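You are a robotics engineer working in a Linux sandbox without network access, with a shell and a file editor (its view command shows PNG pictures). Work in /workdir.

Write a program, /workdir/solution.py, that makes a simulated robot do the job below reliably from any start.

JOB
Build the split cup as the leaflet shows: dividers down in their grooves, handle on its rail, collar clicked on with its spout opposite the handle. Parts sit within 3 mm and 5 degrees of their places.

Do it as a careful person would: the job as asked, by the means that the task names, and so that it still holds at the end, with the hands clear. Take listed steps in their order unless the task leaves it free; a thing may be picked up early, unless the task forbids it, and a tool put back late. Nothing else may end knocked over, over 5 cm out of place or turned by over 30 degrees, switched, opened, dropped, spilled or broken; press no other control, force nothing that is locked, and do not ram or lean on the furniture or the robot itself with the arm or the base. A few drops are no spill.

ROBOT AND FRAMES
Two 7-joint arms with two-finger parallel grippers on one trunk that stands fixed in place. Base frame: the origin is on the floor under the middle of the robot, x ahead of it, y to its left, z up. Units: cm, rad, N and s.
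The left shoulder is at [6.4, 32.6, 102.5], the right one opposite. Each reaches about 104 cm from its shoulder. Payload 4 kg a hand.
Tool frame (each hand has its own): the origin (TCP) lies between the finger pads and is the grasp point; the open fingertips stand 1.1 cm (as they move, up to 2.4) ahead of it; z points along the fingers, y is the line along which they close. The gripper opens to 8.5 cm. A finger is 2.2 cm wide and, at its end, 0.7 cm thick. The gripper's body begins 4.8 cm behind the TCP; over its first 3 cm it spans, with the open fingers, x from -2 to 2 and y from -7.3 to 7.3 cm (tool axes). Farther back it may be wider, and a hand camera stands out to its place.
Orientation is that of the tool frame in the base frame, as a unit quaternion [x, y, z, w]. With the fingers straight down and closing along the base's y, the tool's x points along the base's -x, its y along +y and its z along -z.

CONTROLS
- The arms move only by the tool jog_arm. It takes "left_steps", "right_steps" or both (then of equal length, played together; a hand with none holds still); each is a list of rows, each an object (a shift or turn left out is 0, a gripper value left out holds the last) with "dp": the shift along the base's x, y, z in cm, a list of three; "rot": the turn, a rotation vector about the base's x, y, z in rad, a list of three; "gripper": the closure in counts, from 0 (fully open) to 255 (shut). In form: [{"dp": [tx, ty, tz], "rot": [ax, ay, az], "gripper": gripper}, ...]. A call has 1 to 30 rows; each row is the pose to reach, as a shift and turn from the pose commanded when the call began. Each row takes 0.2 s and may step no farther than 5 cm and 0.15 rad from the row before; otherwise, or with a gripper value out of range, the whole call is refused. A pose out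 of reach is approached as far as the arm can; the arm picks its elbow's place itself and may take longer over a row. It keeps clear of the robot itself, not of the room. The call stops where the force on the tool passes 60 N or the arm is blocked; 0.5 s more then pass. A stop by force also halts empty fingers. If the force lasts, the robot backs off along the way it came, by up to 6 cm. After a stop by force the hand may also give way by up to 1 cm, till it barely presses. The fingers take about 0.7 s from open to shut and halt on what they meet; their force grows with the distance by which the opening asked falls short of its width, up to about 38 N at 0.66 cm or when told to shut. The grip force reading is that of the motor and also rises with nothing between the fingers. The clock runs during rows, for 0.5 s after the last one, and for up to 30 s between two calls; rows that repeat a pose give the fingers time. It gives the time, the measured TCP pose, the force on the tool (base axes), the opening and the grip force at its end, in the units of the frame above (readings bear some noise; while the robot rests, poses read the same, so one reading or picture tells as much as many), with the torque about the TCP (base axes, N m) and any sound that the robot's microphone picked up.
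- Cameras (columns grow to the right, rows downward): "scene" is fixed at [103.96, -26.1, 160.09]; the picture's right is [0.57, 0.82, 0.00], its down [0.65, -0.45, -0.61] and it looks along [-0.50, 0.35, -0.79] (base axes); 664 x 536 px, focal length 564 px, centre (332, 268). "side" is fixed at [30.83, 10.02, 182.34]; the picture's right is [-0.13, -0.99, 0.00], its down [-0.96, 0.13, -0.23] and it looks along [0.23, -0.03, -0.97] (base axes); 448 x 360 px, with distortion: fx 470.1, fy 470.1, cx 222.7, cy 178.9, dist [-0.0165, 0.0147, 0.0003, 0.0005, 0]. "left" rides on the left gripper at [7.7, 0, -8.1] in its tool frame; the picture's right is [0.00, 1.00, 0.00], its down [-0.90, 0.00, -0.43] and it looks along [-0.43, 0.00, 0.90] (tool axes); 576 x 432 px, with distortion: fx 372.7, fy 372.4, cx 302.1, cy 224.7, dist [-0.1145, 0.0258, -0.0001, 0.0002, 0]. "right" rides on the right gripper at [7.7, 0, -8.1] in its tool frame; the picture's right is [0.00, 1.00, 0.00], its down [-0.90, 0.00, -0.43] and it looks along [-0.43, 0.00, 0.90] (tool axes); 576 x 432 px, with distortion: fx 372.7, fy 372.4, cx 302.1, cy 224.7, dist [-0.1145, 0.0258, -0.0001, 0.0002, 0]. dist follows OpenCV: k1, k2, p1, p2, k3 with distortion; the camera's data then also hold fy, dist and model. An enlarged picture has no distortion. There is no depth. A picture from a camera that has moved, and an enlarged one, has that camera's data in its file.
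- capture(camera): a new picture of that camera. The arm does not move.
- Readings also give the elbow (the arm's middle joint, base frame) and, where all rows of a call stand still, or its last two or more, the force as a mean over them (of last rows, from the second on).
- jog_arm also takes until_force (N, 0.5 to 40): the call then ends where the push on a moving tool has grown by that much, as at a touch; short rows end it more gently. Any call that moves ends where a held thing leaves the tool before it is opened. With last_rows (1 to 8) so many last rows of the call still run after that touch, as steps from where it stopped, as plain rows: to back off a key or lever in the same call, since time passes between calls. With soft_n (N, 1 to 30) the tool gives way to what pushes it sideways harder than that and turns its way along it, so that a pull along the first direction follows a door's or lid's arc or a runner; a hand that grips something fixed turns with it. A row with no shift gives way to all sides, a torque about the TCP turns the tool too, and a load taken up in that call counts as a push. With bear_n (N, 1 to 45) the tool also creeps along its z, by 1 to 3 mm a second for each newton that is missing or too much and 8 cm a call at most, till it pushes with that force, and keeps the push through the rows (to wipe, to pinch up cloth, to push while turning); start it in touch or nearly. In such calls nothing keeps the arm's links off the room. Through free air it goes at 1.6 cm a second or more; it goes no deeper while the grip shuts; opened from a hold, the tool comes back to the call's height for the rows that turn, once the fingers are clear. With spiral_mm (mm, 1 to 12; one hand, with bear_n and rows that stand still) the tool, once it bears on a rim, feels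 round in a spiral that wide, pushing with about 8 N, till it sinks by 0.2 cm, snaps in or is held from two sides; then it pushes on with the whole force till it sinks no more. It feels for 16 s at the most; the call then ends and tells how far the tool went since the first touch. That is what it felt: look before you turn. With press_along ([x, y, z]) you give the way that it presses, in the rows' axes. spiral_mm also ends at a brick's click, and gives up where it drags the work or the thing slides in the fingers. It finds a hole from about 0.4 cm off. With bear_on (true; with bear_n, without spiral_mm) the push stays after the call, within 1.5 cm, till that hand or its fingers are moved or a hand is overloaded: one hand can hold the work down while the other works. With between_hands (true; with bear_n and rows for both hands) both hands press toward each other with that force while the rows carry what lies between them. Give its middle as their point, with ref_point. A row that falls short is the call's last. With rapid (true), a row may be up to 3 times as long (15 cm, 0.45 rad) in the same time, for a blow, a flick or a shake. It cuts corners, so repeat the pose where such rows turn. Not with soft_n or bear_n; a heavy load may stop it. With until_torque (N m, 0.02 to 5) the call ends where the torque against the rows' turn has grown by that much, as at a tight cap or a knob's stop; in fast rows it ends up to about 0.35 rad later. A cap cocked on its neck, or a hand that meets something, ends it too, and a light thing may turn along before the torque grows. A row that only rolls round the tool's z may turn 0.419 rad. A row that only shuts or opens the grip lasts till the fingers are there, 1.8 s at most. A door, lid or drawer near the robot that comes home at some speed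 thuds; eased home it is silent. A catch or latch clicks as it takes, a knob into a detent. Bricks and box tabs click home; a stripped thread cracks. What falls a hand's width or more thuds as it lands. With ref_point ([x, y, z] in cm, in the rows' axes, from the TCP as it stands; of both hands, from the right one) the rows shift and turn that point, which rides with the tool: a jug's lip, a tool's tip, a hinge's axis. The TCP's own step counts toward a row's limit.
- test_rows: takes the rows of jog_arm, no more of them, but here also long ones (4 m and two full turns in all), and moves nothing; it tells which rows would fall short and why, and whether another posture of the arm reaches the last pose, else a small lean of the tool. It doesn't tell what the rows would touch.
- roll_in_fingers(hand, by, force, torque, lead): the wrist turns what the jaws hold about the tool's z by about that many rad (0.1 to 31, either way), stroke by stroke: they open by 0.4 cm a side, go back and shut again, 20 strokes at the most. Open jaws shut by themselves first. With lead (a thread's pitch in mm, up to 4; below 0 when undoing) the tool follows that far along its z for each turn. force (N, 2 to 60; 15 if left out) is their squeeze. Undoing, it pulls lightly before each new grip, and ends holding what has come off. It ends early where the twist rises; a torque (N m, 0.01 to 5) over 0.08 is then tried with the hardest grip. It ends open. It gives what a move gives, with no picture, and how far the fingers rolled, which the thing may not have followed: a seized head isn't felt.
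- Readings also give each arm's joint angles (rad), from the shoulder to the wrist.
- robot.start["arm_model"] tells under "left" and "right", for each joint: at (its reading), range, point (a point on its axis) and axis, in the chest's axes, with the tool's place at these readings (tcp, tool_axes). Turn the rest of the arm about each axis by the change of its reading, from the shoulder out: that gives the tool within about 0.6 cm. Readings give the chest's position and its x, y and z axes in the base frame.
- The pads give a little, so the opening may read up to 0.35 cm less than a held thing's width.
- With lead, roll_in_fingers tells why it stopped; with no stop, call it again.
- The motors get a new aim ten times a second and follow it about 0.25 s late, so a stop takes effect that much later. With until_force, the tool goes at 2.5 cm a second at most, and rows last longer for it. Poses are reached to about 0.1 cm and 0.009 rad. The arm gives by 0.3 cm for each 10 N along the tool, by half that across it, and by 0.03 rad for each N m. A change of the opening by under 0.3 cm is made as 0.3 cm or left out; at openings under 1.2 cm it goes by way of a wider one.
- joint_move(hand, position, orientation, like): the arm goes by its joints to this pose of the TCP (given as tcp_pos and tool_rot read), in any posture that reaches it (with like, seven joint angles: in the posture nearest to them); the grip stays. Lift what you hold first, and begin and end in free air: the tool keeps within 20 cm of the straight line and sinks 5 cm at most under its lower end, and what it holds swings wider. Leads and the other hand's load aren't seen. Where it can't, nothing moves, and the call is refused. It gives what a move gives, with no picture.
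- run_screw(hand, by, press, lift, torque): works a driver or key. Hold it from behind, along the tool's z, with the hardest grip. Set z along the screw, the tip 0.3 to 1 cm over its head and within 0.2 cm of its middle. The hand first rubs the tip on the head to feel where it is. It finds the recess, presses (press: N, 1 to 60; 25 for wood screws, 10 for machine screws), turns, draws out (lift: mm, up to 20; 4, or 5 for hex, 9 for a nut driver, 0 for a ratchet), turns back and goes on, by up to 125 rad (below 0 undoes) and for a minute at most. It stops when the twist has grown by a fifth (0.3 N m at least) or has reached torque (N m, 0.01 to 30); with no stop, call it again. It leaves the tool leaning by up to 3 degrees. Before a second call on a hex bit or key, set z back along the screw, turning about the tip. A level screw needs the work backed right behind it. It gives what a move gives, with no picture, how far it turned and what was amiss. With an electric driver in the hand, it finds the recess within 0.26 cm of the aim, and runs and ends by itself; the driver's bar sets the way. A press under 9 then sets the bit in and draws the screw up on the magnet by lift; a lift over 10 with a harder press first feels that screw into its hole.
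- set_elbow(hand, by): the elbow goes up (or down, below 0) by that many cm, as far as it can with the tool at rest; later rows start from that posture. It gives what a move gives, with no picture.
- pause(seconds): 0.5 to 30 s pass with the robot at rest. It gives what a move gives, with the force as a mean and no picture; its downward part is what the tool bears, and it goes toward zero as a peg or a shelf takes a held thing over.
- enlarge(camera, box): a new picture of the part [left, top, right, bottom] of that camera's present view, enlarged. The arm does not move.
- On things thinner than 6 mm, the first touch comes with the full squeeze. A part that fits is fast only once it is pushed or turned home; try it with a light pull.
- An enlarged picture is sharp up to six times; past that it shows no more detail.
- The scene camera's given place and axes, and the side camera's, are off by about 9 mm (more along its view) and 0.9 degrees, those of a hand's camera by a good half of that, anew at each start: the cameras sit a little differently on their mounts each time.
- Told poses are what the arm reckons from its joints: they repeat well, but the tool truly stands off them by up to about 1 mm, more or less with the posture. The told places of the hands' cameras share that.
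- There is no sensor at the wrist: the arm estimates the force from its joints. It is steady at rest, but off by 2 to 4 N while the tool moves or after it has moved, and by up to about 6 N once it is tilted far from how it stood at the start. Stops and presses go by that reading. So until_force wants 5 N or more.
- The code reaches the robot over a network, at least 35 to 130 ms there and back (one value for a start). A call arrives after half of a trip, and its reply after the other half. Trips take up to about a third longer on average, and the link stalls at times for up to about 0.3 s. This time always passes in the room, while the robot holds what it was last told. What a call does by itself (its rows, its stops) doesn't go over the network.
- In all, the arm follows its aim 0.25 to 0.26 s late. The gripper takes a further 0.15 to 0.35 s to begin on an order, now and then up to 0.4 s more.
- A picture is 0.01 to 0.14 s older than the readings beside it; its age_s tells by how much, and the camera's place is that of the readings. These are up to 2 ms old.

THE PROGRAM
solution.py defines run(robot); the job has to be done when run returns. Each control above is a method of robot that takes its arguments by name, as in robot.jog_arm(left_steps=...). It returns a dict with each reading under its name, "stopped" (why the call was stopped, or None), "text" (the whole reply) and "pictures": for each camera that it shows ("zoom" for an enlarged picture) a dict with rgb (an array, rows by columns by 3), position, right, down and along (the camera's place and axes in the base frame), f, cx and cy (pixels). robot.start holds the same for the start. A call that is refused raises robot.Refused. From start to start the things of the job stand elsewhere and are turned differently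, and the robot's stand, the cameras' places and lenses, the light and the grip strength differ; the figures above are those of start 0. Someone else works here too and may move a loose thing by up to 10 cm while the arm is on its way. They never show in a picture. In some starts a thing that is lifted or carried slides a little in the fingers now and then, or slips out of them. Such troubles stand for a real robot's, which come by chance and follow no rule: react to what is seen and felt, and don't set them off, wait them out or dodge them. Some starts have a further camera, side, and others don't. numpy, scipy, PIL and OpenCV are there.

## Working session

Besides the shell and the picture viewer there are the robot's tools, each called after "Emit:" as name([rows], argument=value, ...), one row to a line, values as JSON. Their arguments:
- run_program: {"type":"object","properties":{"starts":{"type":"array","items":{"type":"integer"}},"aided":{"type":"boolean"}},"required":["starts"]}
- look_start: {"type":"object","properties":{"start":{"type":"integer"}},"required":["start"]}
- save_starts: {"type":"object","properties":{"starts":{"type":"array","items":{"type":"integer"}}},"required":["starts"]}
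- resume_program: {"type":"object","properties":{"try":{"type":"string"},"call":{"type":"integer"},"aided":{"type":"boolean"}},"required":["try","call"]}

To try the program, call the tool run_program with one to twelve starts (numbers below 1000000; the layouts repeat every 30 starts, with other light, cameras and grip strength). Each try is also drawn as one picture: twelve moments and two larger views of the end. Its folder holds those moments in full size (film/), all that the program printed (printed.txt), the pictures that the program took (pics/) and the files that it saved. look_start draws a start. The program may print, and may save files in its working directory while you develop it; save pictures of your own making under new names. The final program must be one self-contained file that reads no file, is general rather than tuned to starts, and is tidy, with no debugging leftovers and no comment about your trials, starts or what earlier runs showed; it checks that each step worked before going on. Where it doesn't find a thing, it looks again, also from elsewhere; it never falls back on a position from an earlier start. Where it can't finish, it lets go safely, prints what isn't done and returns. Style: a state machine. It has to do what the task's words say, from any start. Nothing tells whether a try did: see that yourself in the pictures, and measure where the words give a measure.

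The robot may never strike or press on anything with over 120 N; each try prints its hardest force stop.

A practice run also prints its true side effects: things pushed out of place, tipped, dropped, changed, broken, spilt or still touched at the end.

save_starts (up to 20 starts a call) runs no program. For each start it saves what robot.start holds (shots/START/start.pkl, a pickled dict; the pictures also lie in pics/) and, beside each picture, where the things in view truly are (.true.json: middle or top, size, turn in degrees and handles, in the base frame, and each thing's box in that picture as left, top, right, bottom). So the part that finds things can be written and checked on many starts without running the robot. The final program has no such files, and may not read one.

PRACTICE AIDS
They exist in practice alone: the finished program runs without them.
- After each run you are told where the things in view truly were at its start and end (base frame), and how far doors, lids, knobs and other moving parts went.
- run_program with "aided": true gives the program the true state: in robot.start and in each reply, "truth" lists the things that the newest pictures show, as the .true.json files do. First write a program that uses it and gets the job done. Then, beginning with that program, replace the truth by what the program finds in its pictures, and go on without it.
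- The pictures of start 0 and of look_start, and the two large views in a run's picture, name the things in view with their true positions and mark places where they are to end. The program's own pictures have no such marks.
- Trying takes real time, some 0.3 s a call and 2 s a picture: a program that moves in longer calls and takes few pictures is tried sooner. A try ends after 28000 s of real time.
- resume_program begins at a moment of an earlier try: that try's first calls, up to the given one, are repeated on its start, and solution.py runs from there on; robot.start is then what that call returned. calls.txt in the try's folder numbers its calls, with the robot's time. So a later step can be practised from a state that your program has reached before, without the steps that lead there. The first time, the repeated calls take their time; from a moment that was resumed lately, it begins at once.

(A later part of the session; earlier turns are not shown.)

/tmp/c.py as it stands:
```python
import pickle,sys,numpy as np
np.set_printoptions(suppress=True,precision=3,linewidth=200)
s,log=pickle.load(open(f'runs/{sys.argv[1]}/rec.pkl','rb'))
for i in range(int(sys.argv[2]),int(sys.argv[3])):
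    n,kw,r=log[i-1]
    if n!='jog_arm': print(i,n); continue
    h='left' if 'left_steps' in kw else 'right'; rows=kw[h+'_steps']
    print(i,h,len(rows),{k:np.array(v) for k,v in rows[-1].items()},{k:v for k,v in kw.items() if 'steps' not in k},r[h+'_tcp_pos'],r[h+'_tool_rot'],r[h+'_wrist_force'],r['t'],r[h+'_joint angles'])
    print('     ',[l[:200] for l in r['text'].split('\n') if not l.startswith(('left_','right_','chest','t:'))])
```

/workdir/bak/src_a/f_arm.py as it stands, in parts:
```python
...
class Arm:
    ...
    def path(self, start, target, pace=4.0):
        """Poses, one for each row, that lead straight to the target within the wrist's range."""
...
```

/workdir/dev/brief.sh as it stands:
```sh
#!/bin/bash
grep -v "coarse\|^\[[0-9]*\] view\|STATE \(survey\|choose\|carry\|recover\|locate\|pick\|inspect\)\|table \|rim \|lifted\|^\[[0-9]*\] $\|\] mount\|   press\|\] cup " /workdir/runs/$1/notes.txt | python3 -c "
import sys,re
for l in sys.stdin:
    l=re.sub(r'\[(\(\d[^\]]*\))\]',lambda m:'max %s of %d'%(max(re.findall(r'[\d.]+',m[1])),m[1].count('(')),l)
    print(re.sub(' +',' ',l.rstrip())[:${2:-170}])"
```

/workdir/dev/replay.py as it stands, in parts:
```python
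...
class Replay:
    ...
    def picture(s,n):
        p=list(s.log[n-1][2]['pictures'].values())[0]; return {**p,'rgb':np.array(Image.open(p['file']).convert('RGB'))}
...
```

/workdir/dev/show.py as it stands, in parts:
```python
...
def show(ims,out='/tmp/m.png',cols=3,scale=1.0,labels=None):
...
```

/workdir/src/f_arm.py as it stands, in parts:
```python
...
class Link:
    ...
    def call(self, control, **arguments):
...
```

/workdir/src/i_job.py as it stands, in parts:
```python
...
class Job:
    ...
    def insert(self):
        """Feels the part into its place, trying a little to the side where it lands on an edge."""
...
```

```bash
cd /workdir && echo == 8; dev/brief.sh 043_start8 200 | grep -v "route None" | sed -n '/INJECTED/,$p' | head -40| cut -c1-190; echo == 14;  dev/brief.sh 043_start14 200 | grep -v "route None" | sed -n '/INJECTED/,/STATE check/p' | cut -c1-190;  python3 /tmp/c.py 043_start12 440 446
```

```text
== 8
[113] INJECTED at [63.16 19.07 86.18] yaw 79.1 tilt 0.3
>> setback in align: the teal divider has slipped out of the fingers
[152] loose teal divider max 0.14 of 20 [60.75 12.76 79.32] yaw -92.5 tilt 4.1 <off [ -4.48 -12.02 2.31] 0.5 true tilt 55>
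[152] inspect 1.0 [64.91 8.97 76.01] yaw -115.2 tilt 0.0
[152] check teal divider 0.01 t [-0.04 -0.03 -0. ] r [ 0. -0. 0.08] <off [ 0.11 -16.06 -0.58] -21.9 true tilt 55>
[161] loose teal divider max 0.22 of 20 [70.64 31.1 76.54] yaw -90.1 tilt 21.7 <off [-1.53 -6.23 -0.74] 1.9 true tilt 0>
[165] loose teal divider max 0.5 of 20 [70.39 26.85 80.57] yaw 101.9 tilt 87.9 <off [-0.02 -5.16 -1.44] 13.9 true tilt 0>
[169] loose teal divider max 0.51 of 20 [69.84 40.76 76.72] yaw -88.2 tilt 49.4 <off [-0.19 -0.56 -2.03] 3.8 true tilt 0>
>> setback in locate: the teal divider is not where it was
[209] loose teal divider max 0.18 of 20 [62.03 15.42 81.55] yaw -69.6 tilt 16.2 <off [ -4.24 -10.6 4.34] 23.4 true tilt 55>
[209] inspect 1.0 [64.93 8.95 76.03] yaw -115.0 tilt 0.0
[209] check teal divider 0.01 t [-0.04 -0.03 -0. ] r [ 0. -0. 0.07] <off [ 0.13 -16.09 -0.56] -21.9 true tilt 55>
[215] loose teal divider max 1.0 of 2 [61.3 24.97 79.24] yaw 87.5 tilt 55.2 <off [ 0.05 0.04 -0.04] 0.5 true tilt 55>
[215] STATE approach teal divider t 334.8
[215] plan left 8.21 grasp t [-0.01 0.13 3.5 ] r [ 54.34 77.6 -54.34] 7.517540966287267 goal [64.75 26.66 79.91] yaw 25.0 tilt 45.0 hand_over
[219] before grasp 1.0 t [-0.03 0.01 0.07] r [0.18 0.07 0.07] <off [ 0.11 0.02 -0.01] 0.6 true tilt 55>
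[222] pinch t [-0.05 0.06 1.23] r [0.03 0.08 0.18] 8.48 [-3.3 2. 2.6]
[223] gripped 7.13 26.2 [-3.6 3.1 5.4] t [-0.13 0.2 1.09] r [-0.16 0.16 0.38]
>> setback in pick: the teal divider has slipped out of the fingers
[228] ! jog_arm ['heard: thud, thud']
[265] loose teal divider max 0.12 of 20 [73.22 17.91 85.01] yaw -117.2 tilt 44.7 <off [ -0.7 -18.08 6.58] -26.2 true tilt 0>
[265] inspect 1.0 [64.9 8.96 76.02] yaw -115.0 tilt 0.0
[265] check teal divider 0.01 t [-0. 0. 0.] r [-0. -0. -0.01] <off [ -4.69 -28.63 -0.47] -24.0 true tilt 0>
[274] loose teal divider max 0.76 of 20 [70.43 37.22 76.87] yaw 89.0 tilt 0.1 <off [ 0.02 0.03 -0.03] -0.0 true tilt 0>
[274] STATE approach teal divider t 423.0
[274] plan left 0.09 grasp t [-0. 0. 10.7] r [ 0. 180. 0.] 0.22 goal [65.71 8.57 76.43] yaw 65.0 tilt 0.0 align
[278] before grasp 1.0 t [-0. 0.04 -0.02] r [ 0.06 0.04 -0.01] <off [-0.01 0.03 -0.05] -0.1 true tilt 0>
[281] gripped 0.23 34.0 [-0.2 1.5 2.5] t [-0.05 0.04 0.02] r [-0.21 -0.13 -0.24]
[282] STATE align teal divider t 436.0
[283] route [[15.9, 37.2, 16.7], [12.5, 16.5, 16.7], [12.5, 16.5, 22.2], [11.3, 8.6, 22.2]]
[291] held 0.96 moved t [-0.04 -0.11 0.21] r [-0.38 -0.13 -0.34] to seat t [ 0.7 -0.04 11.21] r [-0.12 -0.15 -0.52] <off [0.04 0.09 0.01] -0.1 true tilt 0> max 0.96 of 3
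[295] held 0.97 moved t [ 0.01 -0. 0.03] r [0.08 0.19 0.18] to seat t [0.12 0.03 8.61] r [0.02 0.13 0.08] <off [0.05 0.01 0.02] -0.6 true tilt 0> max 0.97 of 3
[296] STATE insert teal divider t 451.8
[298] lower 6.8 (0, 0) t [0.06 0.07 6.84] r [0.02 0.13 0.08] [0.9 0.7 1.9] [-0.05 0.17 0.02]
[299] lower -0.3 (0, 0) t [ 0. -0.05 -0.01] r [-0.24 0.16 0.08] [-0.5 2.1 6. ] [-0.48 0.31 -0.11]
[301] STATE check teal divider t 463.2
[303] check teal divider 0.87 t [ 0.01 0.02 -0. ] r [-0. 0. -0.01] <off [0.07 0.07 0.02] -0.2 true tilt 0>
[312] loose teal divider max 0.11 of 20 [67.39 42.83 81.49] yaw -1.7 tilt 90.1 <off [ 1.95 29.63 -0.22] -67.7 true tilt 0>
[315] loose teal divider max 0.08 of 20 [73.2 37.24 80.1 ] yaw 179.8 tilt 82.6 <off [ 2.88 27.79 -0.92] -66.2 true tilt 0>
[319] loose teal divider max 0.22 of 20 [65.73 35.02 76.23] yaw 179.2 tilt 26.1 <off [ 1.53 29.17 -0.71] -66.8 true tilt 0>
== 14
[191] INJECTED at [59.3 18.29 81.95] yaw -88.9 tilt 0.4
>> setback in align: the pink divider has slipped out of the fingers
[230] loose pink divider max 0.22 of 20 [54.88 5.26 91.2 ] yaw -170.9 tilt 98.8 <off [ -6.11 -15.55 8.49] 70.1 true tilt 22>
[230] inspect 1.0 [54.22 5.75 75.91] yaw -114.1 tilt 0.0
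[230] check pink divider 0.0 t [0. 0. 0.] r [-0. -0. -0.] <off [ -2.51 -21.02 -0.29] -53.2 true tilt 22>
[236] loose pink divider max 1.0 of 2 [57.41 24.82 76.8 ] yaw 118.5 tilt 21.6 <off [ 0.02 0.05 -0.17] -0.5 true tilt 22>
[236] STATE approach pink divider t 328.6
[236] plan left 0.57 grasp t [-0. 0. 10.7] r [ 0. 180. 0.] 0.22 goal [56.59 4.68 76.31] yaw 65.8 tilt 0.0 align
[240] before grasp 0.94 t [-0.01 0.12 -0.04] r [0.3 0.04 0.33] <off [-0.07 -0. -0.18] -0.1 true tilt 22>
[243] gripped 1.04 38.7 [ 0.1 -1.2 3.1] t [ 0.08 0.12 -0.24] r [0.56 0.39 0.37]
>> setback in pick: the fingers did not close on the pink divider
[286] loose pink divider max 0.18 of 20 [54.91 5.51 90.85] yaw -178.1 tilt 102.5 <off [ -5.33 -15.08 7.8 ] 63.9 true tilt 20>
[286] inspect 1.0 [54.23 5.79 75.88] yaw -114.2 tilt 0.0
[286] check pink divider 0.0 t [0. 0. 0.] r [-0. 0. 0.] <off [ -2. -20.77 -0.32] -52.2 true tilt 20>
[297] loose pink divider max 0.97 of 2 [57.1 24.65 76.79] yaw 118.5 tilt 20.0 <off [ 0.1 0.02 -0.13] 0.5 true tilt 20>
[297] STATE approach pink divider t 429.6
[297] plan left 7.34 grasp t [-0. 1.99 5.5 ] r [ 76.58 76.58 -64.26] 6.2 goal [57.8 27.44 79.86] yaw 25.0 tilt 45.0 hand_over
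[301] before grasp 0.74 t [ 0.1 -0. 0.12] r [-0.05 -0.08 0.01] <off [ 0.08 0.12 -0.02] 0.5 true tilt 20>
[304] pinch t [-0.04 0.01 1.28] r [ 0.14 0.54 -0.17] 7.1 [ 1.9 -3.2 2.1]
[305] gripped 6.14 38.8 [ 1.7 -2.5 3. ] t [-0.05 0.02 1.25] r [ 0.16 0.01 -0.12]
[306] STATE hand_over pink divider t 445.4
[307] ! set_elbow ['left hand out of reach, approached as far as the arm can: row 1']
[308] route [[13.5, 25.3, 11.4], [13.5, 25.3, 16.0], [13.5, 25.3, 16.0], [14.6, 24.5, 16.0], [14.6, 24.5, 16.0], [14.6, 24.5, 8.2]]
>> setback in hand_over: the left arm did not get to [59. 25. 84.]
[317] route [[14.6, 24.4, 13.3], [14.6, 24.4, 16.0], [14.6, 24.4, 16.0], [13.5, 25.3, 16.0], [13.5, 25.3, 16.0], [13.5, 25.3, 11.4]]
[324] ! set_elbow ['left hand out of reach, approached as far as the arm can: row 1']
[324] route [[13.5, 25.3, 11.4]]
[325] set down t [0.01 1.49 4.75] r [-0.24 0.16 0.2 ] 6.22
[329] ! set_elbow ['left hand out of reach, approached as far as the arm can: row 1']
[368] loose pink divider max 0.19 of 20 [67.03 -0.73 81.94] yaw -70.2 tilt 60.6 <off [ 3.1 -32. 2.34] -10.2 true tilt 2>
[368] inspect 0.99 [54.22 5.78 75.84] yaw -114.2 tilt 0.0
[368] check pink divider 0.0 t [0. 0. 0.] r [ 0. 0. -0.] <off [ -3.21 -24.48 -0.66] -54.2 true tilt 2>
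[375] loose pink divider max 0.97 of 2 [51.69 26.54 76.93] yaw 158.2 tilt 76.2 <off [ 0.02 0.12 -0.11] 0.2 true tilt 76>
[375] FORCED slide True
[375] STATE approach pink divider t 568.6
[375] plan left 7.2 grasp t [0.75 2.7 7.3 ] r [ 98.45 -76.58 17.36] 2.0 goal [52.33 24.22 76.93] yaw -171.8 tilt 76.2 slide
[380] before grasp 0.84 t [-0.14 -0.06 -0.15] r [-0.23 0.01 -0.07] <off [ 0.09 -0.06 -0.18] 0.1 true tilt 76>
[381] STATE slide pink divider t 581.4
[383] touch t [ 0.02 0.02 -0.13] r [ 0.33 -0.21 0.09] [ 0.6 -1.6 1.6]
[384] slid t [ 0.3 -0.1 0.44] r [0.02 0.15 0.46] [ 0.9 -0.3 3.1]
[396] loose pink divider max 0.94 of 2 [51.64 26.44 76.82] yaw 158.8 tilt 76.0 <off [ 0.01 0.13 -0.19] -0.2 true tilt 76>
[396] STATE approach pink divider t 605.2
[396] plan right 3.9 grasp t [0. 1.82 1.8 ] r [ 69.28 -69.28 69.28] 6.2 goal [53.51 29.1 79.86] yaw 180.0 tilt 45.0 hand_over
[404] before grasp 1.0 t [-0.01 0.15 -0.08] r [ 0.14 -0.1 0.01] <off [-0.01 0.02 -0.08] -0.3 true tilt 76>
[407] pinch t [0.08 0.11 0.48] r [-0.14 0.53 0.06] 7.1 [-1.1 0.7 2.9]
[408] gripped 6.25 38.4 [-0.4 -0.7 5.4] t [0.08 0.2 0.25] r [-0.44 0.75 0.12]
[410] STATE hand_over pink divider t 627.5
[411] route [[8.1, 27.7, 7.9], [9.6, 29.3, 6.3]]
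[413] held 1.0 moved t [-0.17 -0.05 0.19] r [-0.18 0.7 -0.41] to seat False <off [-0.07 -0.05 -0.09] -0.5 true tilt 45> max 1.0 of 3
[413] STATE approach pink divider t 630.3
[413] plan left 0.84 grasp t [-0.21 0. 10.68] r [ 0. 170. 0.] 0.22 goal [56.59 4.72 76.24] yaw 65.8 tilt 0.0 align
[415] ! test_rows ['left hand would fall short: row 4 (row 4: joint 1, 6 at its end (1 is at the shoulder); short by 6.5 cm and 0.506 rad; another posture of the arm reac']
[416] ! test_rows ['left hand would fall short: row 4, 5 (row 4: joint 1, 6 at its end (1 is at the shoulder); short by 6.4 cm and 0.576 rad; another posture of the arm r']
[417] ! test_rows ['left hand would fall short: row 5, 6 (row 5: joint 1, 6 at its end (1 is at the shoulder); short by 0.1 cm and 0.262 rad; another posture of the arm r']
[418] ! test_rows ['left hand would fall short: row 3, 4, 5 (row 3: joint 1, 6 at its end (1 is at the shoulder); short by 0.7 cm and 0.07 rad; another posture of the arm']
[419] ! test_rows ['left hand would fall short: row 5, 6 (row 5: joint 1, 6 at its end (1 is at the shoulder); short by 0.2 cm and 0.332 rad; another posture of the arm r']
[420] ! test_rows ['left hand would fall short: row 3, 4, 5 (row 3: joint 1, 6 at its end (1 is at the shoulder); short by 1.8 cm and 0.192 rad; another posture of the ar']
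[421] ! test_rows ['left hand would fall short: row 5, 6 (row 5: joint 1, 6 at its end (1 is at the shoulder); short by 0.2 cm and 0.419 rad; another posture of the arm r']
[422] ! test_rows ['left hand would fall short: row 6, 7 (row 6: joint 1, 6 at its end (1 is at the shoulder); short by 5.1 cm and 0.262 rad; another posture of the arm r']
[423] ! test_rows ['left hand would fall short: row 6, 7 (row 6: joint 1, 6 at its end (1 is at the shoulder); short by 6.4 cm and 0.227 rad; another posture of the arm r']
>> setback in approach: no clear way for the left arm to [54. 40. 90.]
[426] route [[9.6, 29.3, 11.5], [8.0, 27.5, 8.2]]
[427] route [[8.0, 27.5, 8.2]]
[428] set down t [0.02 2.34 0.58] r [ 0.07 0.08 -0.03] 6.25
[468] loose pink divider max 0.16 of 20 [62.31 6.5 84.92] yaw 3.5 tilt 91.7 <off [ 3.14 -28.09 2.57] 63.5 true tilt 0>
[468] inspect 0.99 [54.21 5.78 75.83] yaw -114.2 tilt 0.0
[468] check pink divider 0.0 t [0. 0. 0.] r [-0. -0. 0.] <off [ -2.82 -24.58 -0.67] -54.2 true tilt 0>
[474] loose pink divider max 0.94 of 2 [52.38 26.08 76.82] yaw 178.7 tilt 89.8 <off [-0.01 0.08 -0.16] -0.3 true tilt 90>
[474] STATE approach pink divider t 709.3
[474] plan left 7.81 grasp t [-0. 1.82 1.8 ] r [ 69.28 69.28 -69.28] 6.2 goal [52.25 32.92 79.76] yaw 25.0 tilt 45.0 hand_over
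[479] before grasp 0.89 t [0.05 0.03 0.03] r [ 0.12 -0.05 -0.04] <off [-0.05 0.11 -0.15] -0.3 true tilt 90>
[482] pinch t [-0.03 -0.06 0.21] r [-0.02 -0.01 -0.19] 7.1 [-0.7 -1.1 1. ]
[483] gripped 4.62 3.5 [-1.1 -1.6 13.7] t [-0.01 -0.22 -0.51] r [ 0.55 0.07 -0.11]
>> setback in pick: the fingers did not close on the pink divider
[527] loose pink divider max 0.15 of 20 [57.43 5.91 87.92] yaw 6.8 tilt 93.1 <off [ -1.61 -28.76 5.43] 67.8 true tilt 2>
[527] inspect 0.99 [54.21 5.79 75.85] yaw -114.2 tilt 0.0
[527] check pink divider 0.0 t [0. 0. 0.] r [-0. 0. -0.] <off [ -2.92 -24.67 -0.65] -53.2 true tilt 2>
[537] loose pink divider max 0.99 of 6 [53.28 26.18 76.87] yaw -178.1 tilt 90.2 <off [ 0.11 0.08 -0.15] -0.1 true tilt 90>
[537] STATE approach pink divider t 807.7
[537] plan left 11.06 grasp t [-0. 1.99 1.5 ] r [ 61.86 61.86 -73.72] 6.2 goal [58.75 28.12 79.76] yaw 0.0 tilt 45.0 hand_over
[541] before grasp 0.91 t [0.11 0.02 0.02] r [-0.27 0.04 -0.29] <off [-0. 0.09 -0.11] -0.1 true tilt 90>
[544] pinch t [ 0.11 -0.01 0.26] r [0.26 0.13 0.02] 7.1 [-0.1 -2.1 1. ]
[545] gripped 6.22 38.7 [-1.7 0.4 5.3] t [ 0.04 -0.09 -0.05] r [0.34 0.05 0.02]
[546] STATE hand_over pink divider t 822.4
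[548] route [[-0.6, 27.6, 7.8], [-0.6, 27.6, 16.0], [4.9, 28.5, 16.0], [4.9, 28.5, 6.2]]
[552] ! jog_arm ['left hand out of reach, approached as far as the arm can: row 1 (row 1: joint 1, 6 at its end (1 is at the shoulder); short by 0.4 cm and 0.017 rad)']
[553] ! jog_arm ['stopped in row 5 (left hand): the held thing left the tool; the commanded pose is now the measured one']
>> setback in hand_over: the pink divider has slipped out of the fingers
[554] ! jog_arm ['left hand out of reach, approached as far as the arm can: row 7 (row 7: joint 1, 6 at its end (1 is at the shoulder); short by 0.8 cm and 0.0 rad)']
[555] ! set_elbow ['left hand out of reach, approached as far as the arm can: row 1']
[593] loose pink divider max 0.24 of 20 [52.58 14.69 84.28] yaw 46.0 tilt 94.8 <off [-2.75 -8.88 6.04] -4.0 true tilt 109>
[593] inspect 1.0 [54.21 5.78 75.85] yaw -114.2 tilt 0.0
[593] check pink divider 0.0 t [0. 0. 0.] r [ 0. 0. -0.] <off [ -2.12 -14.78 3.75] 15.8 true tilt 109>
[599] loose pink divider max 1.0 of 2 [54.96 22.8 79.27] yaw 50.3 tilt 108.6 <off [ 0.12 0.09 -0.22] 0.3 true tilt 109>
[599] STATE approach pink divider t 912.0
[599] plan left 3.73 grasp t [0. 1.82 3.5 ] r [ 69.28 -69.28 69.28] 6.2 goal [57.93 21.51 79.86] yaw 25.0 tilt 45.0 hand_over
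[603] before grasp 1.0 t [-0.07 0.05 -0.09] r [ 0.05 -0.03 -0.09] <off [ 0.03 0.08 -0.15] 0.3 true tilt 109>
[606] pinch t [-0.02 -0.04 1.22] r [ 0.28 0.05 -0.19] 7.1 [-0.6 -0.7 1.1]
[607] gripped 6.14 38.9 [1.8 0. 3.3] t [-0.02 -0.12 1.07] r [ 0.64 0.04 -0.25]
[608] STATE hand_over pink divider t 929.9
[610] route [[13.4, 20.5, 8.0], [14.7, 19.8, 6.9]]
[612] held 1.0 moved t [0.08 0.06 0.01] r [-0.07 0.08 0.48] to seat False <off [-0.07 0.05 -0.18] -0.3 true tilt 45> max 1.0 of 3
[612] STATE approach pink divider t 935.0
[612] plan right 0.74 grasp t [-0.21 0. 10.68] r [179.32 0. 15.69] 0.22 goal [56.58 4.72 76.25] yaw 65.8 tilt 0.0 align
[616] before grasp 0.94 t [ 0.06 -0.02 0.03] r [-0.18 -0.06 0.05] <off [-0.01 0.05 -0.16] -0.3 true tilt 45>
[619] gripped 0.22 32.4 [0.3 0.2 0.9] t [-0.01 0.02 0.07] r [ 0.23 -0.07 -0.05]
[621] STATE align pink divider t 949.1
[627] route [[17.0, 14.7, 11.5], [15.7, 11.8, 11.5], [15.7, 11.8, 22.1], [12.4, 4.5, 22.1]]
[636] held 0.97 moved t [-0.04 -0.07 0.11] r [-0.16 -0.17 0.85] to seat t [ 0.06 0.01 11.15] r [ 0.02 -0.26 0.5 ] <off [ 0.04 -0.05 -0.1 ] 0.5 true tilt 0> max 0.97 of 3
[640] held 1.0 moved t [-0.02 -0.01 0.03] r [-0.01 0.07 0.11] to seat t [-0.03 0.05 8.58] r [0.2 0.26 0.22] <off [ 0.02 -0.1 -0.05] 1.2 true tilt 1> max 1.0 of 3
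[641] STATE insert pink divider t 975.5
[643] lower 6.8 (0, 0) t [-0.03 0. 6.71] r [0.2 0.26 0.22] [-0.2 0.6 2.6] [-0.13 0.05 0.13]
[644] lower -0.3 (0, 0) t [ 0.06 0.01 -0.04] r [0.07 0.07 0.21] [-2.1 -4.1 5.9] [ 0.34 -0.01 0.11]
[646] STATE check pink divider t 986.8
440 right 1 {'dp': array([ 0.036,  0.031, -0.027]), 'rot': array([ 0.001, -0.004,  0.007])} {} [63.09, -3.94, 87.93] [0.973, -0.23, 0.0, 0.01] [1.5, 0.8, 0.8] 667.1 [0.534, 0.946, 0.155, 0.894, -0.113, 1.323, -0.88]
      ["right joints allow a turn about the tool's z of: [2.443, -4.363]"]
441 right 1 {'dp': array([0., 0., 0.]), 'rot': array([-0.,  0., -0.])} {} [63.07, -3.95, 87.87] [0.973, -0.231, -0.001, 0.011] [2.9, 0.6, -0.6] 667.9 [0.534, 0.946, 0.155, 0.892, -0.113, 1.325, -0.88]
      ["right joints allow a turn about the tool's z of: [2.443, -4.363]"]
442 right 9 {'dp': array([-0.  ,  0.  , -1.25]), 'rot': array([0., 0., 0.])} {'until_force': 7.0} [63.13, -3.93, 86.77] [0.973, -0.231, 0.0, 0.01] [1.6, -0.1, 1.8] 670.2 [0.534, 0.956, 0.154, 0.908, -0.115, 1.299, -0.878]
      ["right joints allow a turn about the tool's z of: [2.443, -4.363]"]
443 right 3 {'gripper': array(200)} {} [63.13, -3.94, 86.77] [0.973, -0.231, 0.0, 0.01] [2.4, -0.8, 2.8] 671.8 [0.534, 0.956, 0.154, 0.909, -0.115, 1.297, -0.878]
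      ["right joints allow a turn about the tool's z of: [2.443, -4.363]"]
444 right 3 {'dp': array([0.031, 0.078, 3.999]), 'rot': array([0., 0., 0.])} {} [63.15, -3.84, 90.7] [0.973, -0.231, -0.001, 0.011] [-0.4, 1.1, 0.5] 673.1 [0.532, 0.93, 0.157, 0.836, -0.112, 1.398, -0.883]
      ["right joints allow a turn about the tool's z of: [2.443, -4.363]"]
445 enlarge
```

```bash
cd /workdir && cat dev/show.py | head -30; cat > dev/pic.py <<'E'
"""python3 dev/pic.py RUN:CALL,CALL RUN:CALL ...: the last picture at or before each call."""
import sys; sys.path.insert(0,'/workdir/dev')
from replay import *
from show import show
ims=[];lab=[]
for a in sys.argv[1:]:
    run,cs=a.split(':'); R=Replay(run)
    for c in map(int,cs.split(',')):
        while R.log[c-1][0]!='enlarge': c-=1
        ims.append(R.picture(c)['rgb']); lab.append(f'{run} {c}')
show(ims,cols=3,scale=0.8,labels=lab)
E
python3 dev/pic.py 043_start12:439,445,446 043_start8:213,215,219 043_start14:236,240,301
```

```text
import sys,pickle
from PIL import Image, ImageDraw
def show(ims,out='/tmp/m.png',cols=3,scale=1.0,labels=None):
    ims=[Image.fromarray(i) for i in ims]
    w=int(max(i.width for i in ims)*scale); h=int(max(i.height for i in ims)*scale)
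    W=Image.new('RGB',(cols*w,(len(ims)+cols-1)//cols*h))
    for k,i in enumerate(ims):
        i=i.resize((int(i.width*scale),int(i.height*scale)),Image.LANCZOS)
        ImageDraw.Draw(i).text((3,3),str(labels[k] if labels else k),fill=(255,255,0))
        W.paste(i,((k%cols)*w,(k//cols)*h))
    W.save(out)
if __name__=='__main__':
    L=pickle.load(open(sys.argv[1],'rb'))
    I=[int(x) for x in sys.argv[4].split(',')]
    show([L[i]['rgb'] for i in I],cols=int(sys.argv[2]),scale=float(sys.argv[3]),labels=[f"{i} {L[i]['tag']}" for i in I])
```

View /tmp/m.png

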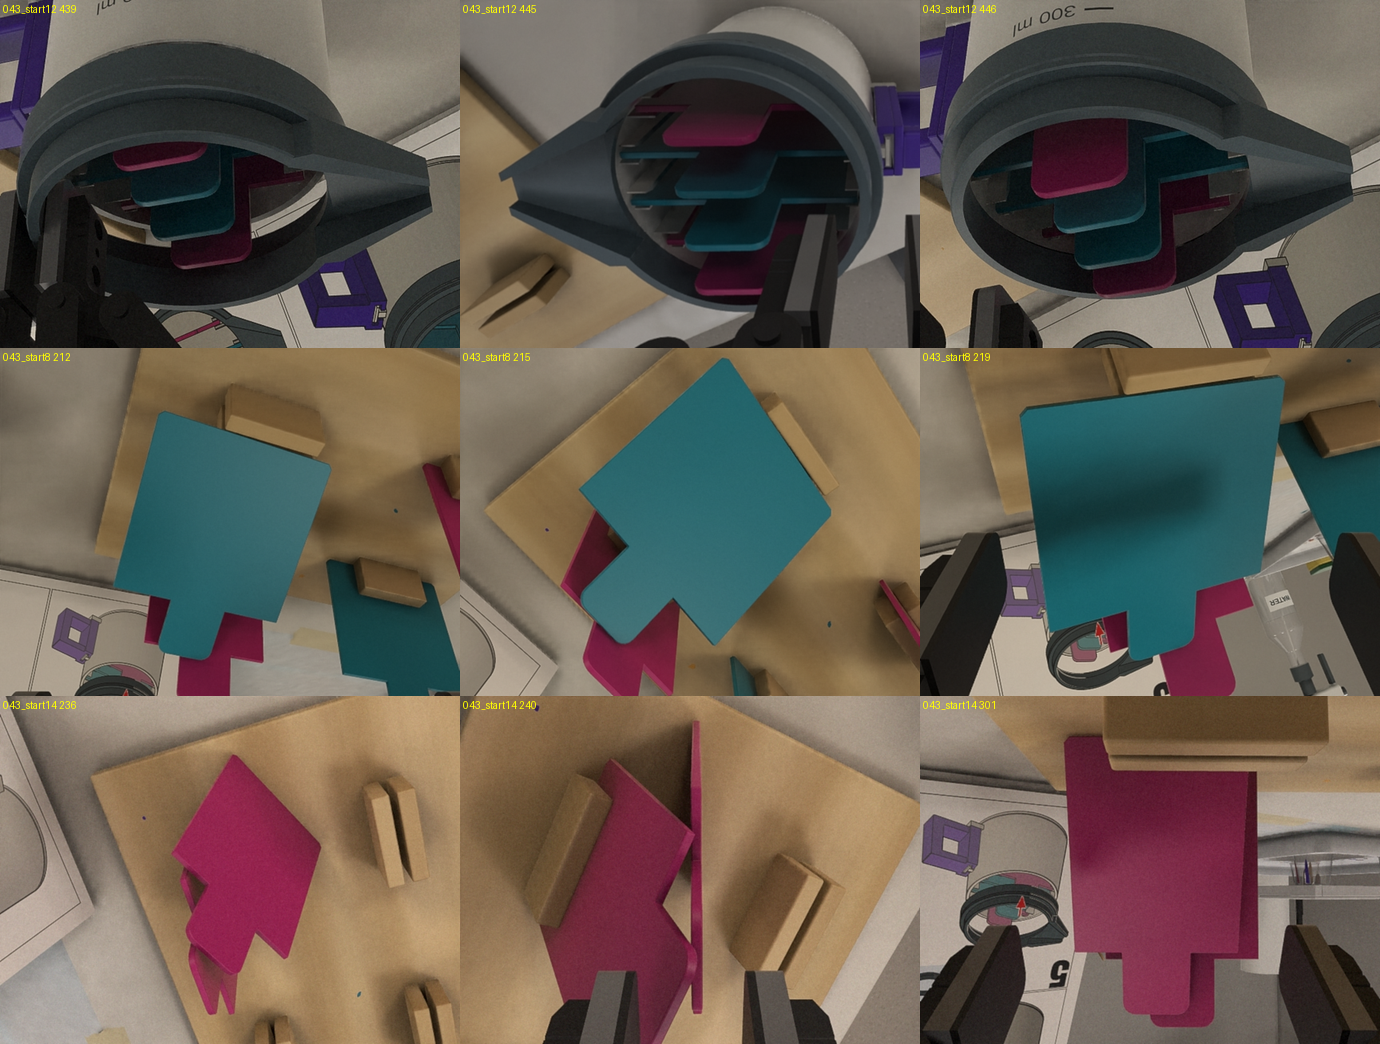

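```bash
cd /workdir && echo == 101; grep -v "route None\|coarse \(handle\|collar\)\|STATE\|\] rim\|\] table\|\] mount\|\] $\|inspect\|check" runs/043_start101/notes.txt | sed -n '/pink divider has slipped/,$p' | sed 's/\[\(0.0, \)*(0[^]]*\]/../' | head -42| cut -c1-170; echo == 2;  grep "plan \|pinch\|gripped\|slid \|touch" runs/043_start2/notes.txt | cut -c1-170 | sed -n '7,50p'; python3 dev/pic.py $(grep -m4 -B1 "STATE pick pink" runs/043_start101/notes.txt | grep "before" | tail -3 | sed 's/^\[\([0-9]*\)\].*/043_start101:\1/')
```

```text
== 101
>> setback in align: the pink divider has slipped out of the fingers
[331] coarse pink divider 0.62 [71.45 28.   76.64] yaw -120.0 tilt 0.0 <off [ 1.65 -0.4  -0.26] -32.0 true tilt 2>
[331] coarse pink divider 0.53 [68.17 28.94 76.68] yaw -50.0 tilt 25.0 <off [-3.35 -0.9  -0.71] 38.0 true tilt 2>
[344] loose pink divider .. [71.83  4.49 85.2 ] yaw -59.0 tilt 63.1 <off [ -1.61 -26.92   5.39] 29.0 true tilt 2>
[344] coarse pink divider 0.62 [71.45 28.   76.64] yaw -120.0 tilt 0.0 <off [ 1.65 -0.4  -0.26] -32.0 true tilt 2>
[344] coarse pink divider 0.53 [68.17 28.94 76.68] yaw -50.0 tilt 25.0 <off [-3.35 -0.9  -0.71] 38.0 true tilt 2>
[350] loose pink divider .. [66.66 30.87 77.63] yaw -95.5 tilt 13.7 <off [-1.26 -1.18  0.88] -7.5 true tilt 20>
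[353] loose pink divider .. [66.85 31.17 76.86] yaw 91.7 tilt 19.5 <off [ 0.02  0.22 -0.05] -0.3 true tilt 20>
[353] plan left 2.83 grasp t [ 0.    0.32 10.63] r [ 118.71 -118.71   16.68] 2.6 goal [67.17  3.71 76.39] yaw 65.1 tilt 0.0 align
[357] before grasp 0.55 t [-0.04  0.04 -0.01] r [-0.03  0.04 -0.  ] <off [-0.02  0.18 -0.05] -0.3 true tilt 20>
>> setback in pick: the fingers met something on their way to the pink divider
[386] coarse pink divider 0.59 [71.45 28.   76.64] yaw -120.0 tilt 0.0 <off [ 1.65 -0.4  -0.26] -32.0 true tilt 2>
[386] coarse pink divider 0.53 [73.39 34.72 76.68] yaw -40.0 tilt 25.0 <off [ 3.35  2.   -0.41] 48.0 true tilt 20>
[399] loose pink divider .. [77.13 -5.75 82.13] yaw -73.1 tilt 59.6 <off [  3.12 -35.94   2.61] 14.9 true tilt 2>
[399] coarse pink divider 0.59 [71.45 28.   76.64] yaw -120.0 tilt 0.0 <off [ 1.65 -0.4  -0.26] -32.0 true tilt 2>
[399] coarse pink divider 0.53 [73.39 34.72 76.68] yaw -40.0 tilt 25.0 <off [ 3.35  2.   -0.41] 48.0 true tilt 20>
[408] loose pink divider .. [66.9  31.17 76.84] yaw 91.4 tilt 19.5 <off [ 0.07  0.21 -0.07] -0.6 true tilt 20>
[408] plan left 3.47 grasp t [ 0.    0.48 10.58] r [ 114.04 -114.04   24.24] 2.6 goal [67.16  3.7  76.39] yaw 65.1 tilt 0.0 align
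[413] before grasp 0.35 t [-0.01  0.08 -0.03] r [0.1  0.02 0.23] <off [-0.    0.2  -0.07] -0.4 true tilt 20>
>> setback in approach: the pink divider has been moved
[443] coarse pink divider 0.6 [71.45 28.   76.64] yaw -120.0 tilt 0.0 <off [ 1.65 -0.4  -0.26] -32.0 true tilt 2>
[443] coarse pink divider 0.54 [73.39 34.72 76.68] yaw -40.0 tilt 25.0 <off [ 3.35  2.   -0.41] 48.0 true tilt 20>
[456] loose pink divider .. [71.89  4.69 85.14] yaw -58.5 tilt 63.3 <off [ -1.52 -26.77   5.33] 29.5 true tilt 2>
[456] coarse pink divider 0.6 [71.45 28.   76.64] yaw -120.0 tilt 0.0 <off [ 1.65 -0.4  -0.26] -32.0 true tilt 2>
[456] coarse pink divider 0.54 [73.39 34.72 76.68] yaw -40.0 tilt 25.0 <off [ 3.35  2.   -0.41] 48.0 true tilt 20>
[465] loose pink divider .. [66.93 31.16 76.87] yaw 91.3 tilt 19.4 <off [ 0.09  0.2  -0.04] -0.7 true tilt 20>
[465] plan left 4.06 grasp t [ 0.    0.32 10.63] r [ 118.71 -118.71   16.68] 2.6 goal [67.17  3.7  76.4 ] yaw 65.2 tilt 0.0 align
[469] before grasp 0.42 t [-0.01  0.1  -0.05] r [0.12 0.01 0.22] <off [-0.    0.19 -0.06] -0.5 true tilt 20>
>> setback in pick: the fingers met something on their way to the pink divider
[497] coarse pink divider 0.62 [71.45 28.   76.64] yaw 60.0 tilt 0.0 <off [ 1.55 -0.3  -0.26] -32.0 true tilt 2>
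[497] coarse pink divider 0.53 [68.17 28.44 76.68] yaw -50.0 tilt 25.0 <off [-3.45 -1.3  -0.71] 38.0 true tilt 2>
[509] loose pink divider .. [72.02  3.59 85.28] yaw -63.2 tilt 62.6 <off [ -1.76 -27.39   5.51] 24.8 true tilt 2>
[509] coarse pink divider 0.62 [71.45 28.   76.64] yaw 60.0 tilt 0.0 <off [ 1.55 -0.3  -0.26] -32.0 true tilt 2>
[509] coarse pink divider 0.53 [68.17 28.44 76.68] yaw -50.0 tilt 25.0 <off [-3.45 -1.3  -0.71] 38.0 true tilt 2>
[515] loose pink divider .. [66.94 31.36 76.43] yaw -90.5 tilt 13.7 <off [-0.54 -0.22 -0.32] -2.5 true tilt 20>
[518] loose pink divider .. [66.86 31.15 76.87] yaw 91.7 tilt 19.6 <off [ 0.03  0.2  -0.04] -0.3 true tilt 20>
[518] plan left 5.22 grasp t [ 0.    0.48 10.58] r [ 114.04 -114.04   24.24] 2.6 goal [67.16  3.7  76.39] yaw 65.2 tilt 0.0 align
[522] before grasp 0.44 t [-0.    0.02 -0.02] r [ 0.02 -0.    0.04] <off [ 0.    0.2  -0.05] -0.2 true tilt 20>
>> setback in pick: the fingers met something on their way to the pink divider
[553] coarse pink divider 0.58 [71.45 28.   76.64] yaw -120.0 tilt 0.0 <off [ 1.55 -0.3  -0.26] -32.0 true tilt 2>
[553] coarse pink divider 0.53 [73.89 34.72 76.68] yaw -40.0 tilt 25.0 <off [ 3.85  2.   -0.41] 48.0 true tilt 20>
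[565] loose pink divider .. [66.85  5.76 88.61] yaw 44.1 tilt 109.6 <off [ -0.23 -26.66   4.63] -47.9 true tilt 2>
== 2
[181] plan left 0.51 grasp t [-0.   0.  10.7] r [  0. 180.   0.] 0.22 goal [67.84 15.67 76.33] yaw -114.8 tilt 0.0 align
[189] gripped 0.23 26.9 [ 0.2 -0.8  1.4] t [ 0.04 -0.03  0.04] r [-0.19 -0.47 -0.33]
[239] plan left 8.83 grasp t [-2.21  1.69  3.95] r [ -20.53 -116.4   116.4 ] 7.9 goal [61.95 44.   77.05] yaw 90.0 tilt 90.0 set_down
[246] pinch t [-0.01  0.06  0.79] r [0.04 0.01 0.08] 8.53 [-0.3 -0.6  2.6]
[247] gripped 7.88 32.9 [-0.5 -2.4  4.6] t [0.08 0.13 0.49] r [0.04 0.24 0.08]
[263] plan left 20.82 grasp t [0.25 0.8  3.5 ] r [ 54.34 -77.6   54.34] 5.826094248872632 goal [67.36 44.92 79.82] yaw 25.0 tilt 45.0 hand_over
[270] pinch t [-0.02  0.01  0.2 ] r [ 0.11 -0.15  0.15] 6.71 [-0.2 -1.   1.8]
[271] gripped 4.16 21.3 [-3.8  1.8 16.1] t [ 0.21 -0.17 -1.04] r [-0.72  0.63  0.24]
[318] plan left 6.37 grasp t [0.   2.54 4.  ] r [ 87.75  23.51 -23.51] 2.0 goal [71.58 54.24 76.87] yaw 4.6 tilt 90.1 slide
[328] touch t [ 0.01 -0.   -0.11] r [0.   0.06 0.12] [-0.8 -0.5  2.5]
[330] slid t [-0.03  0.21 -0.07] r [-0.46  0.03  0.27] [-4.5 -5.4  8.3]
[341] plan left 14.14 grasp t [0.   1.82 3.5 ] r [ 69.28 -69.28  69.28] 6.2 goal [64.36 44.92 79.82] yaw 25.0 tilt 45.0 hand_over
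[348] pinch t [0.03 0.   0.25] r [ 0.42  0.   -0.  ] 7.12 [-0.5 -1.1  1.6]
[349] gripped 4.91 3.0 [-2.3 -1.5 10.1] t [ 0.22  0.02 -0.46] r [0.57 0.33 0.  ]
[404] plan left 14.3 grasp t [0.   1.82 1.8 ] r [ 69.28 -69.28  69.28] 6.2 goal [65.36 43.92 79.82] yaw 25.0 tilt 45.0 hand_over
[411] pinch t [ 0.07 -0.07  0.06] r [ 0.35 -0.06  0.28] 6.24 [-0.6 -0.7  3.2]
[412] gripped 4.84 0.0 [ 0.2 -0.4  2.5] t [ 0.18 -0.24 -0.47] r [0.02 0.1  0.17]
[460] plan left 14.65 grasp t [-0.    1.82  3.5 ] r [ 69.28  69.28 -69.28] 6.2 goal [66.36 44.92 79.82] yaw 25.0 tilt 45.0 hand_over
[470] pinch t [-0.02  0.12  0.2 ] r [0.19 0.   0.19] 7.15 [ 0.  -0.1  1.5]
[471] gripped 4.89 1.8 [0.  1.3 6.9] t [-0.08  0.3  -0.47] r [-0.3  -0.29 -0.04]
[521] plan left 14.77 grasp t [0.   1.82 3.5 ] r [ 69.28 -69.28  69.28] 6.2 goal [66.36 42.92 79.82] yaw 25.0 tilt 45.0 hand_over
[528] pinch t [0.12 0.08 0.24] r [ 0.16  0.21 -0.08] 7.12 [ 0.4 -1.3  1.3]
[529] gripped 4.91 2.5 [0.  1.2 9.3] t [ 0.22 -0.17 -0.46] r [ 0.56  0.62 -0.2 ]
[578] plan left 15.28 grasp t [-0.    1.82  1.8 ] r [ 69.28  69.28 -69.28] 6.2 goal [65.36 42.92 79.82] yaw 25.0 tilt 45.0 hand_over
[590] pinch t [-0.05  0.22  0.02] r [-0.5  -0.14  0.06] 6.24 [ 0.  -0.2  4.5]
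[591] gripped 4.52 2.9 [-1.1  0.9 11.7] t [-0.12  0.22 -0.51] r [-0.53 -0.37  0.06]
[642] plan left 17.2 grasp t [0.   1.99 2.1 ] r [ 76.58 -76.58  64.26] 6.2 goal [67.15 29.92 78.92] yaw -25.0 tilt 45.0 hand_over
[651] pinch t [ 0.09 -0.07  0.23] r [ 0.33 -0.06  0.03] 7.12 [1.8 0.5 1.3]
[652] gripped 6.19 32.7 [0.  1.8 3.4] t [ 0.03 -0.15 -0.03] r [ 0.56  0.03 -0.11]
[658] plan right 9.03 grasp t [-1.35  0.   11.11] r [  0. 140.   0.] 0.22 goal [67.88 15.7  76.29] yaw 65.1 tilt 0.0 align
[665] gripped 0.23 27.0 [ 4.3  0.4 -1.4] t [-0.   -0.1  -0.01] r [-0.23  0.27  0.05]
[710] plan left 0.74 grasp t [ 0.21  0.   10.68] r [  -0. -170.   -0.] 0.22 goal [62.78 18.08 76.39] yaw -114.4 tilt 0.0 align
[718] gripped 0.23 27.0 [0.7 0.1 2.5] t [-0.03 -0.07  0.06] r [-0.29 -0.17 -0.02]
[751] plan left 0.07 grasp t [2.3  0.   4.95] r [  0. 180.   0.] 1.6 goal [63.24 12.22 77.35] yaw -113.2 tilt 0.0 align
[760] gripped 1.61 32.9 [ 2.  -1.5  1.7] t [-0.04 -0.    0.04] r [-0.2   0.16 -0.03]
[802] plan right 2.13 grasp t [-4.32 -1.    3.27] r [136.66 -95.69  24.1 ] 0.9 goal [65.23 16.89 83.79] yaw 66.9 tilt 0.0 align
[809] gripped 0.83 32.6 [ 1.2  0.1 -0.4] t [ 0.04 -0.12  0.  ] r [-0.23 -0.26  0.26]
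[840] press plan [(2.5), (4.3), (14.1), (12.6), (8.7)] ['t [3.65 3.65 4.88] r [158.27  65.56 -25.07]', 't [-3.82 -3.52  4.96] r [-55.36 144.97 -15.87]']
```

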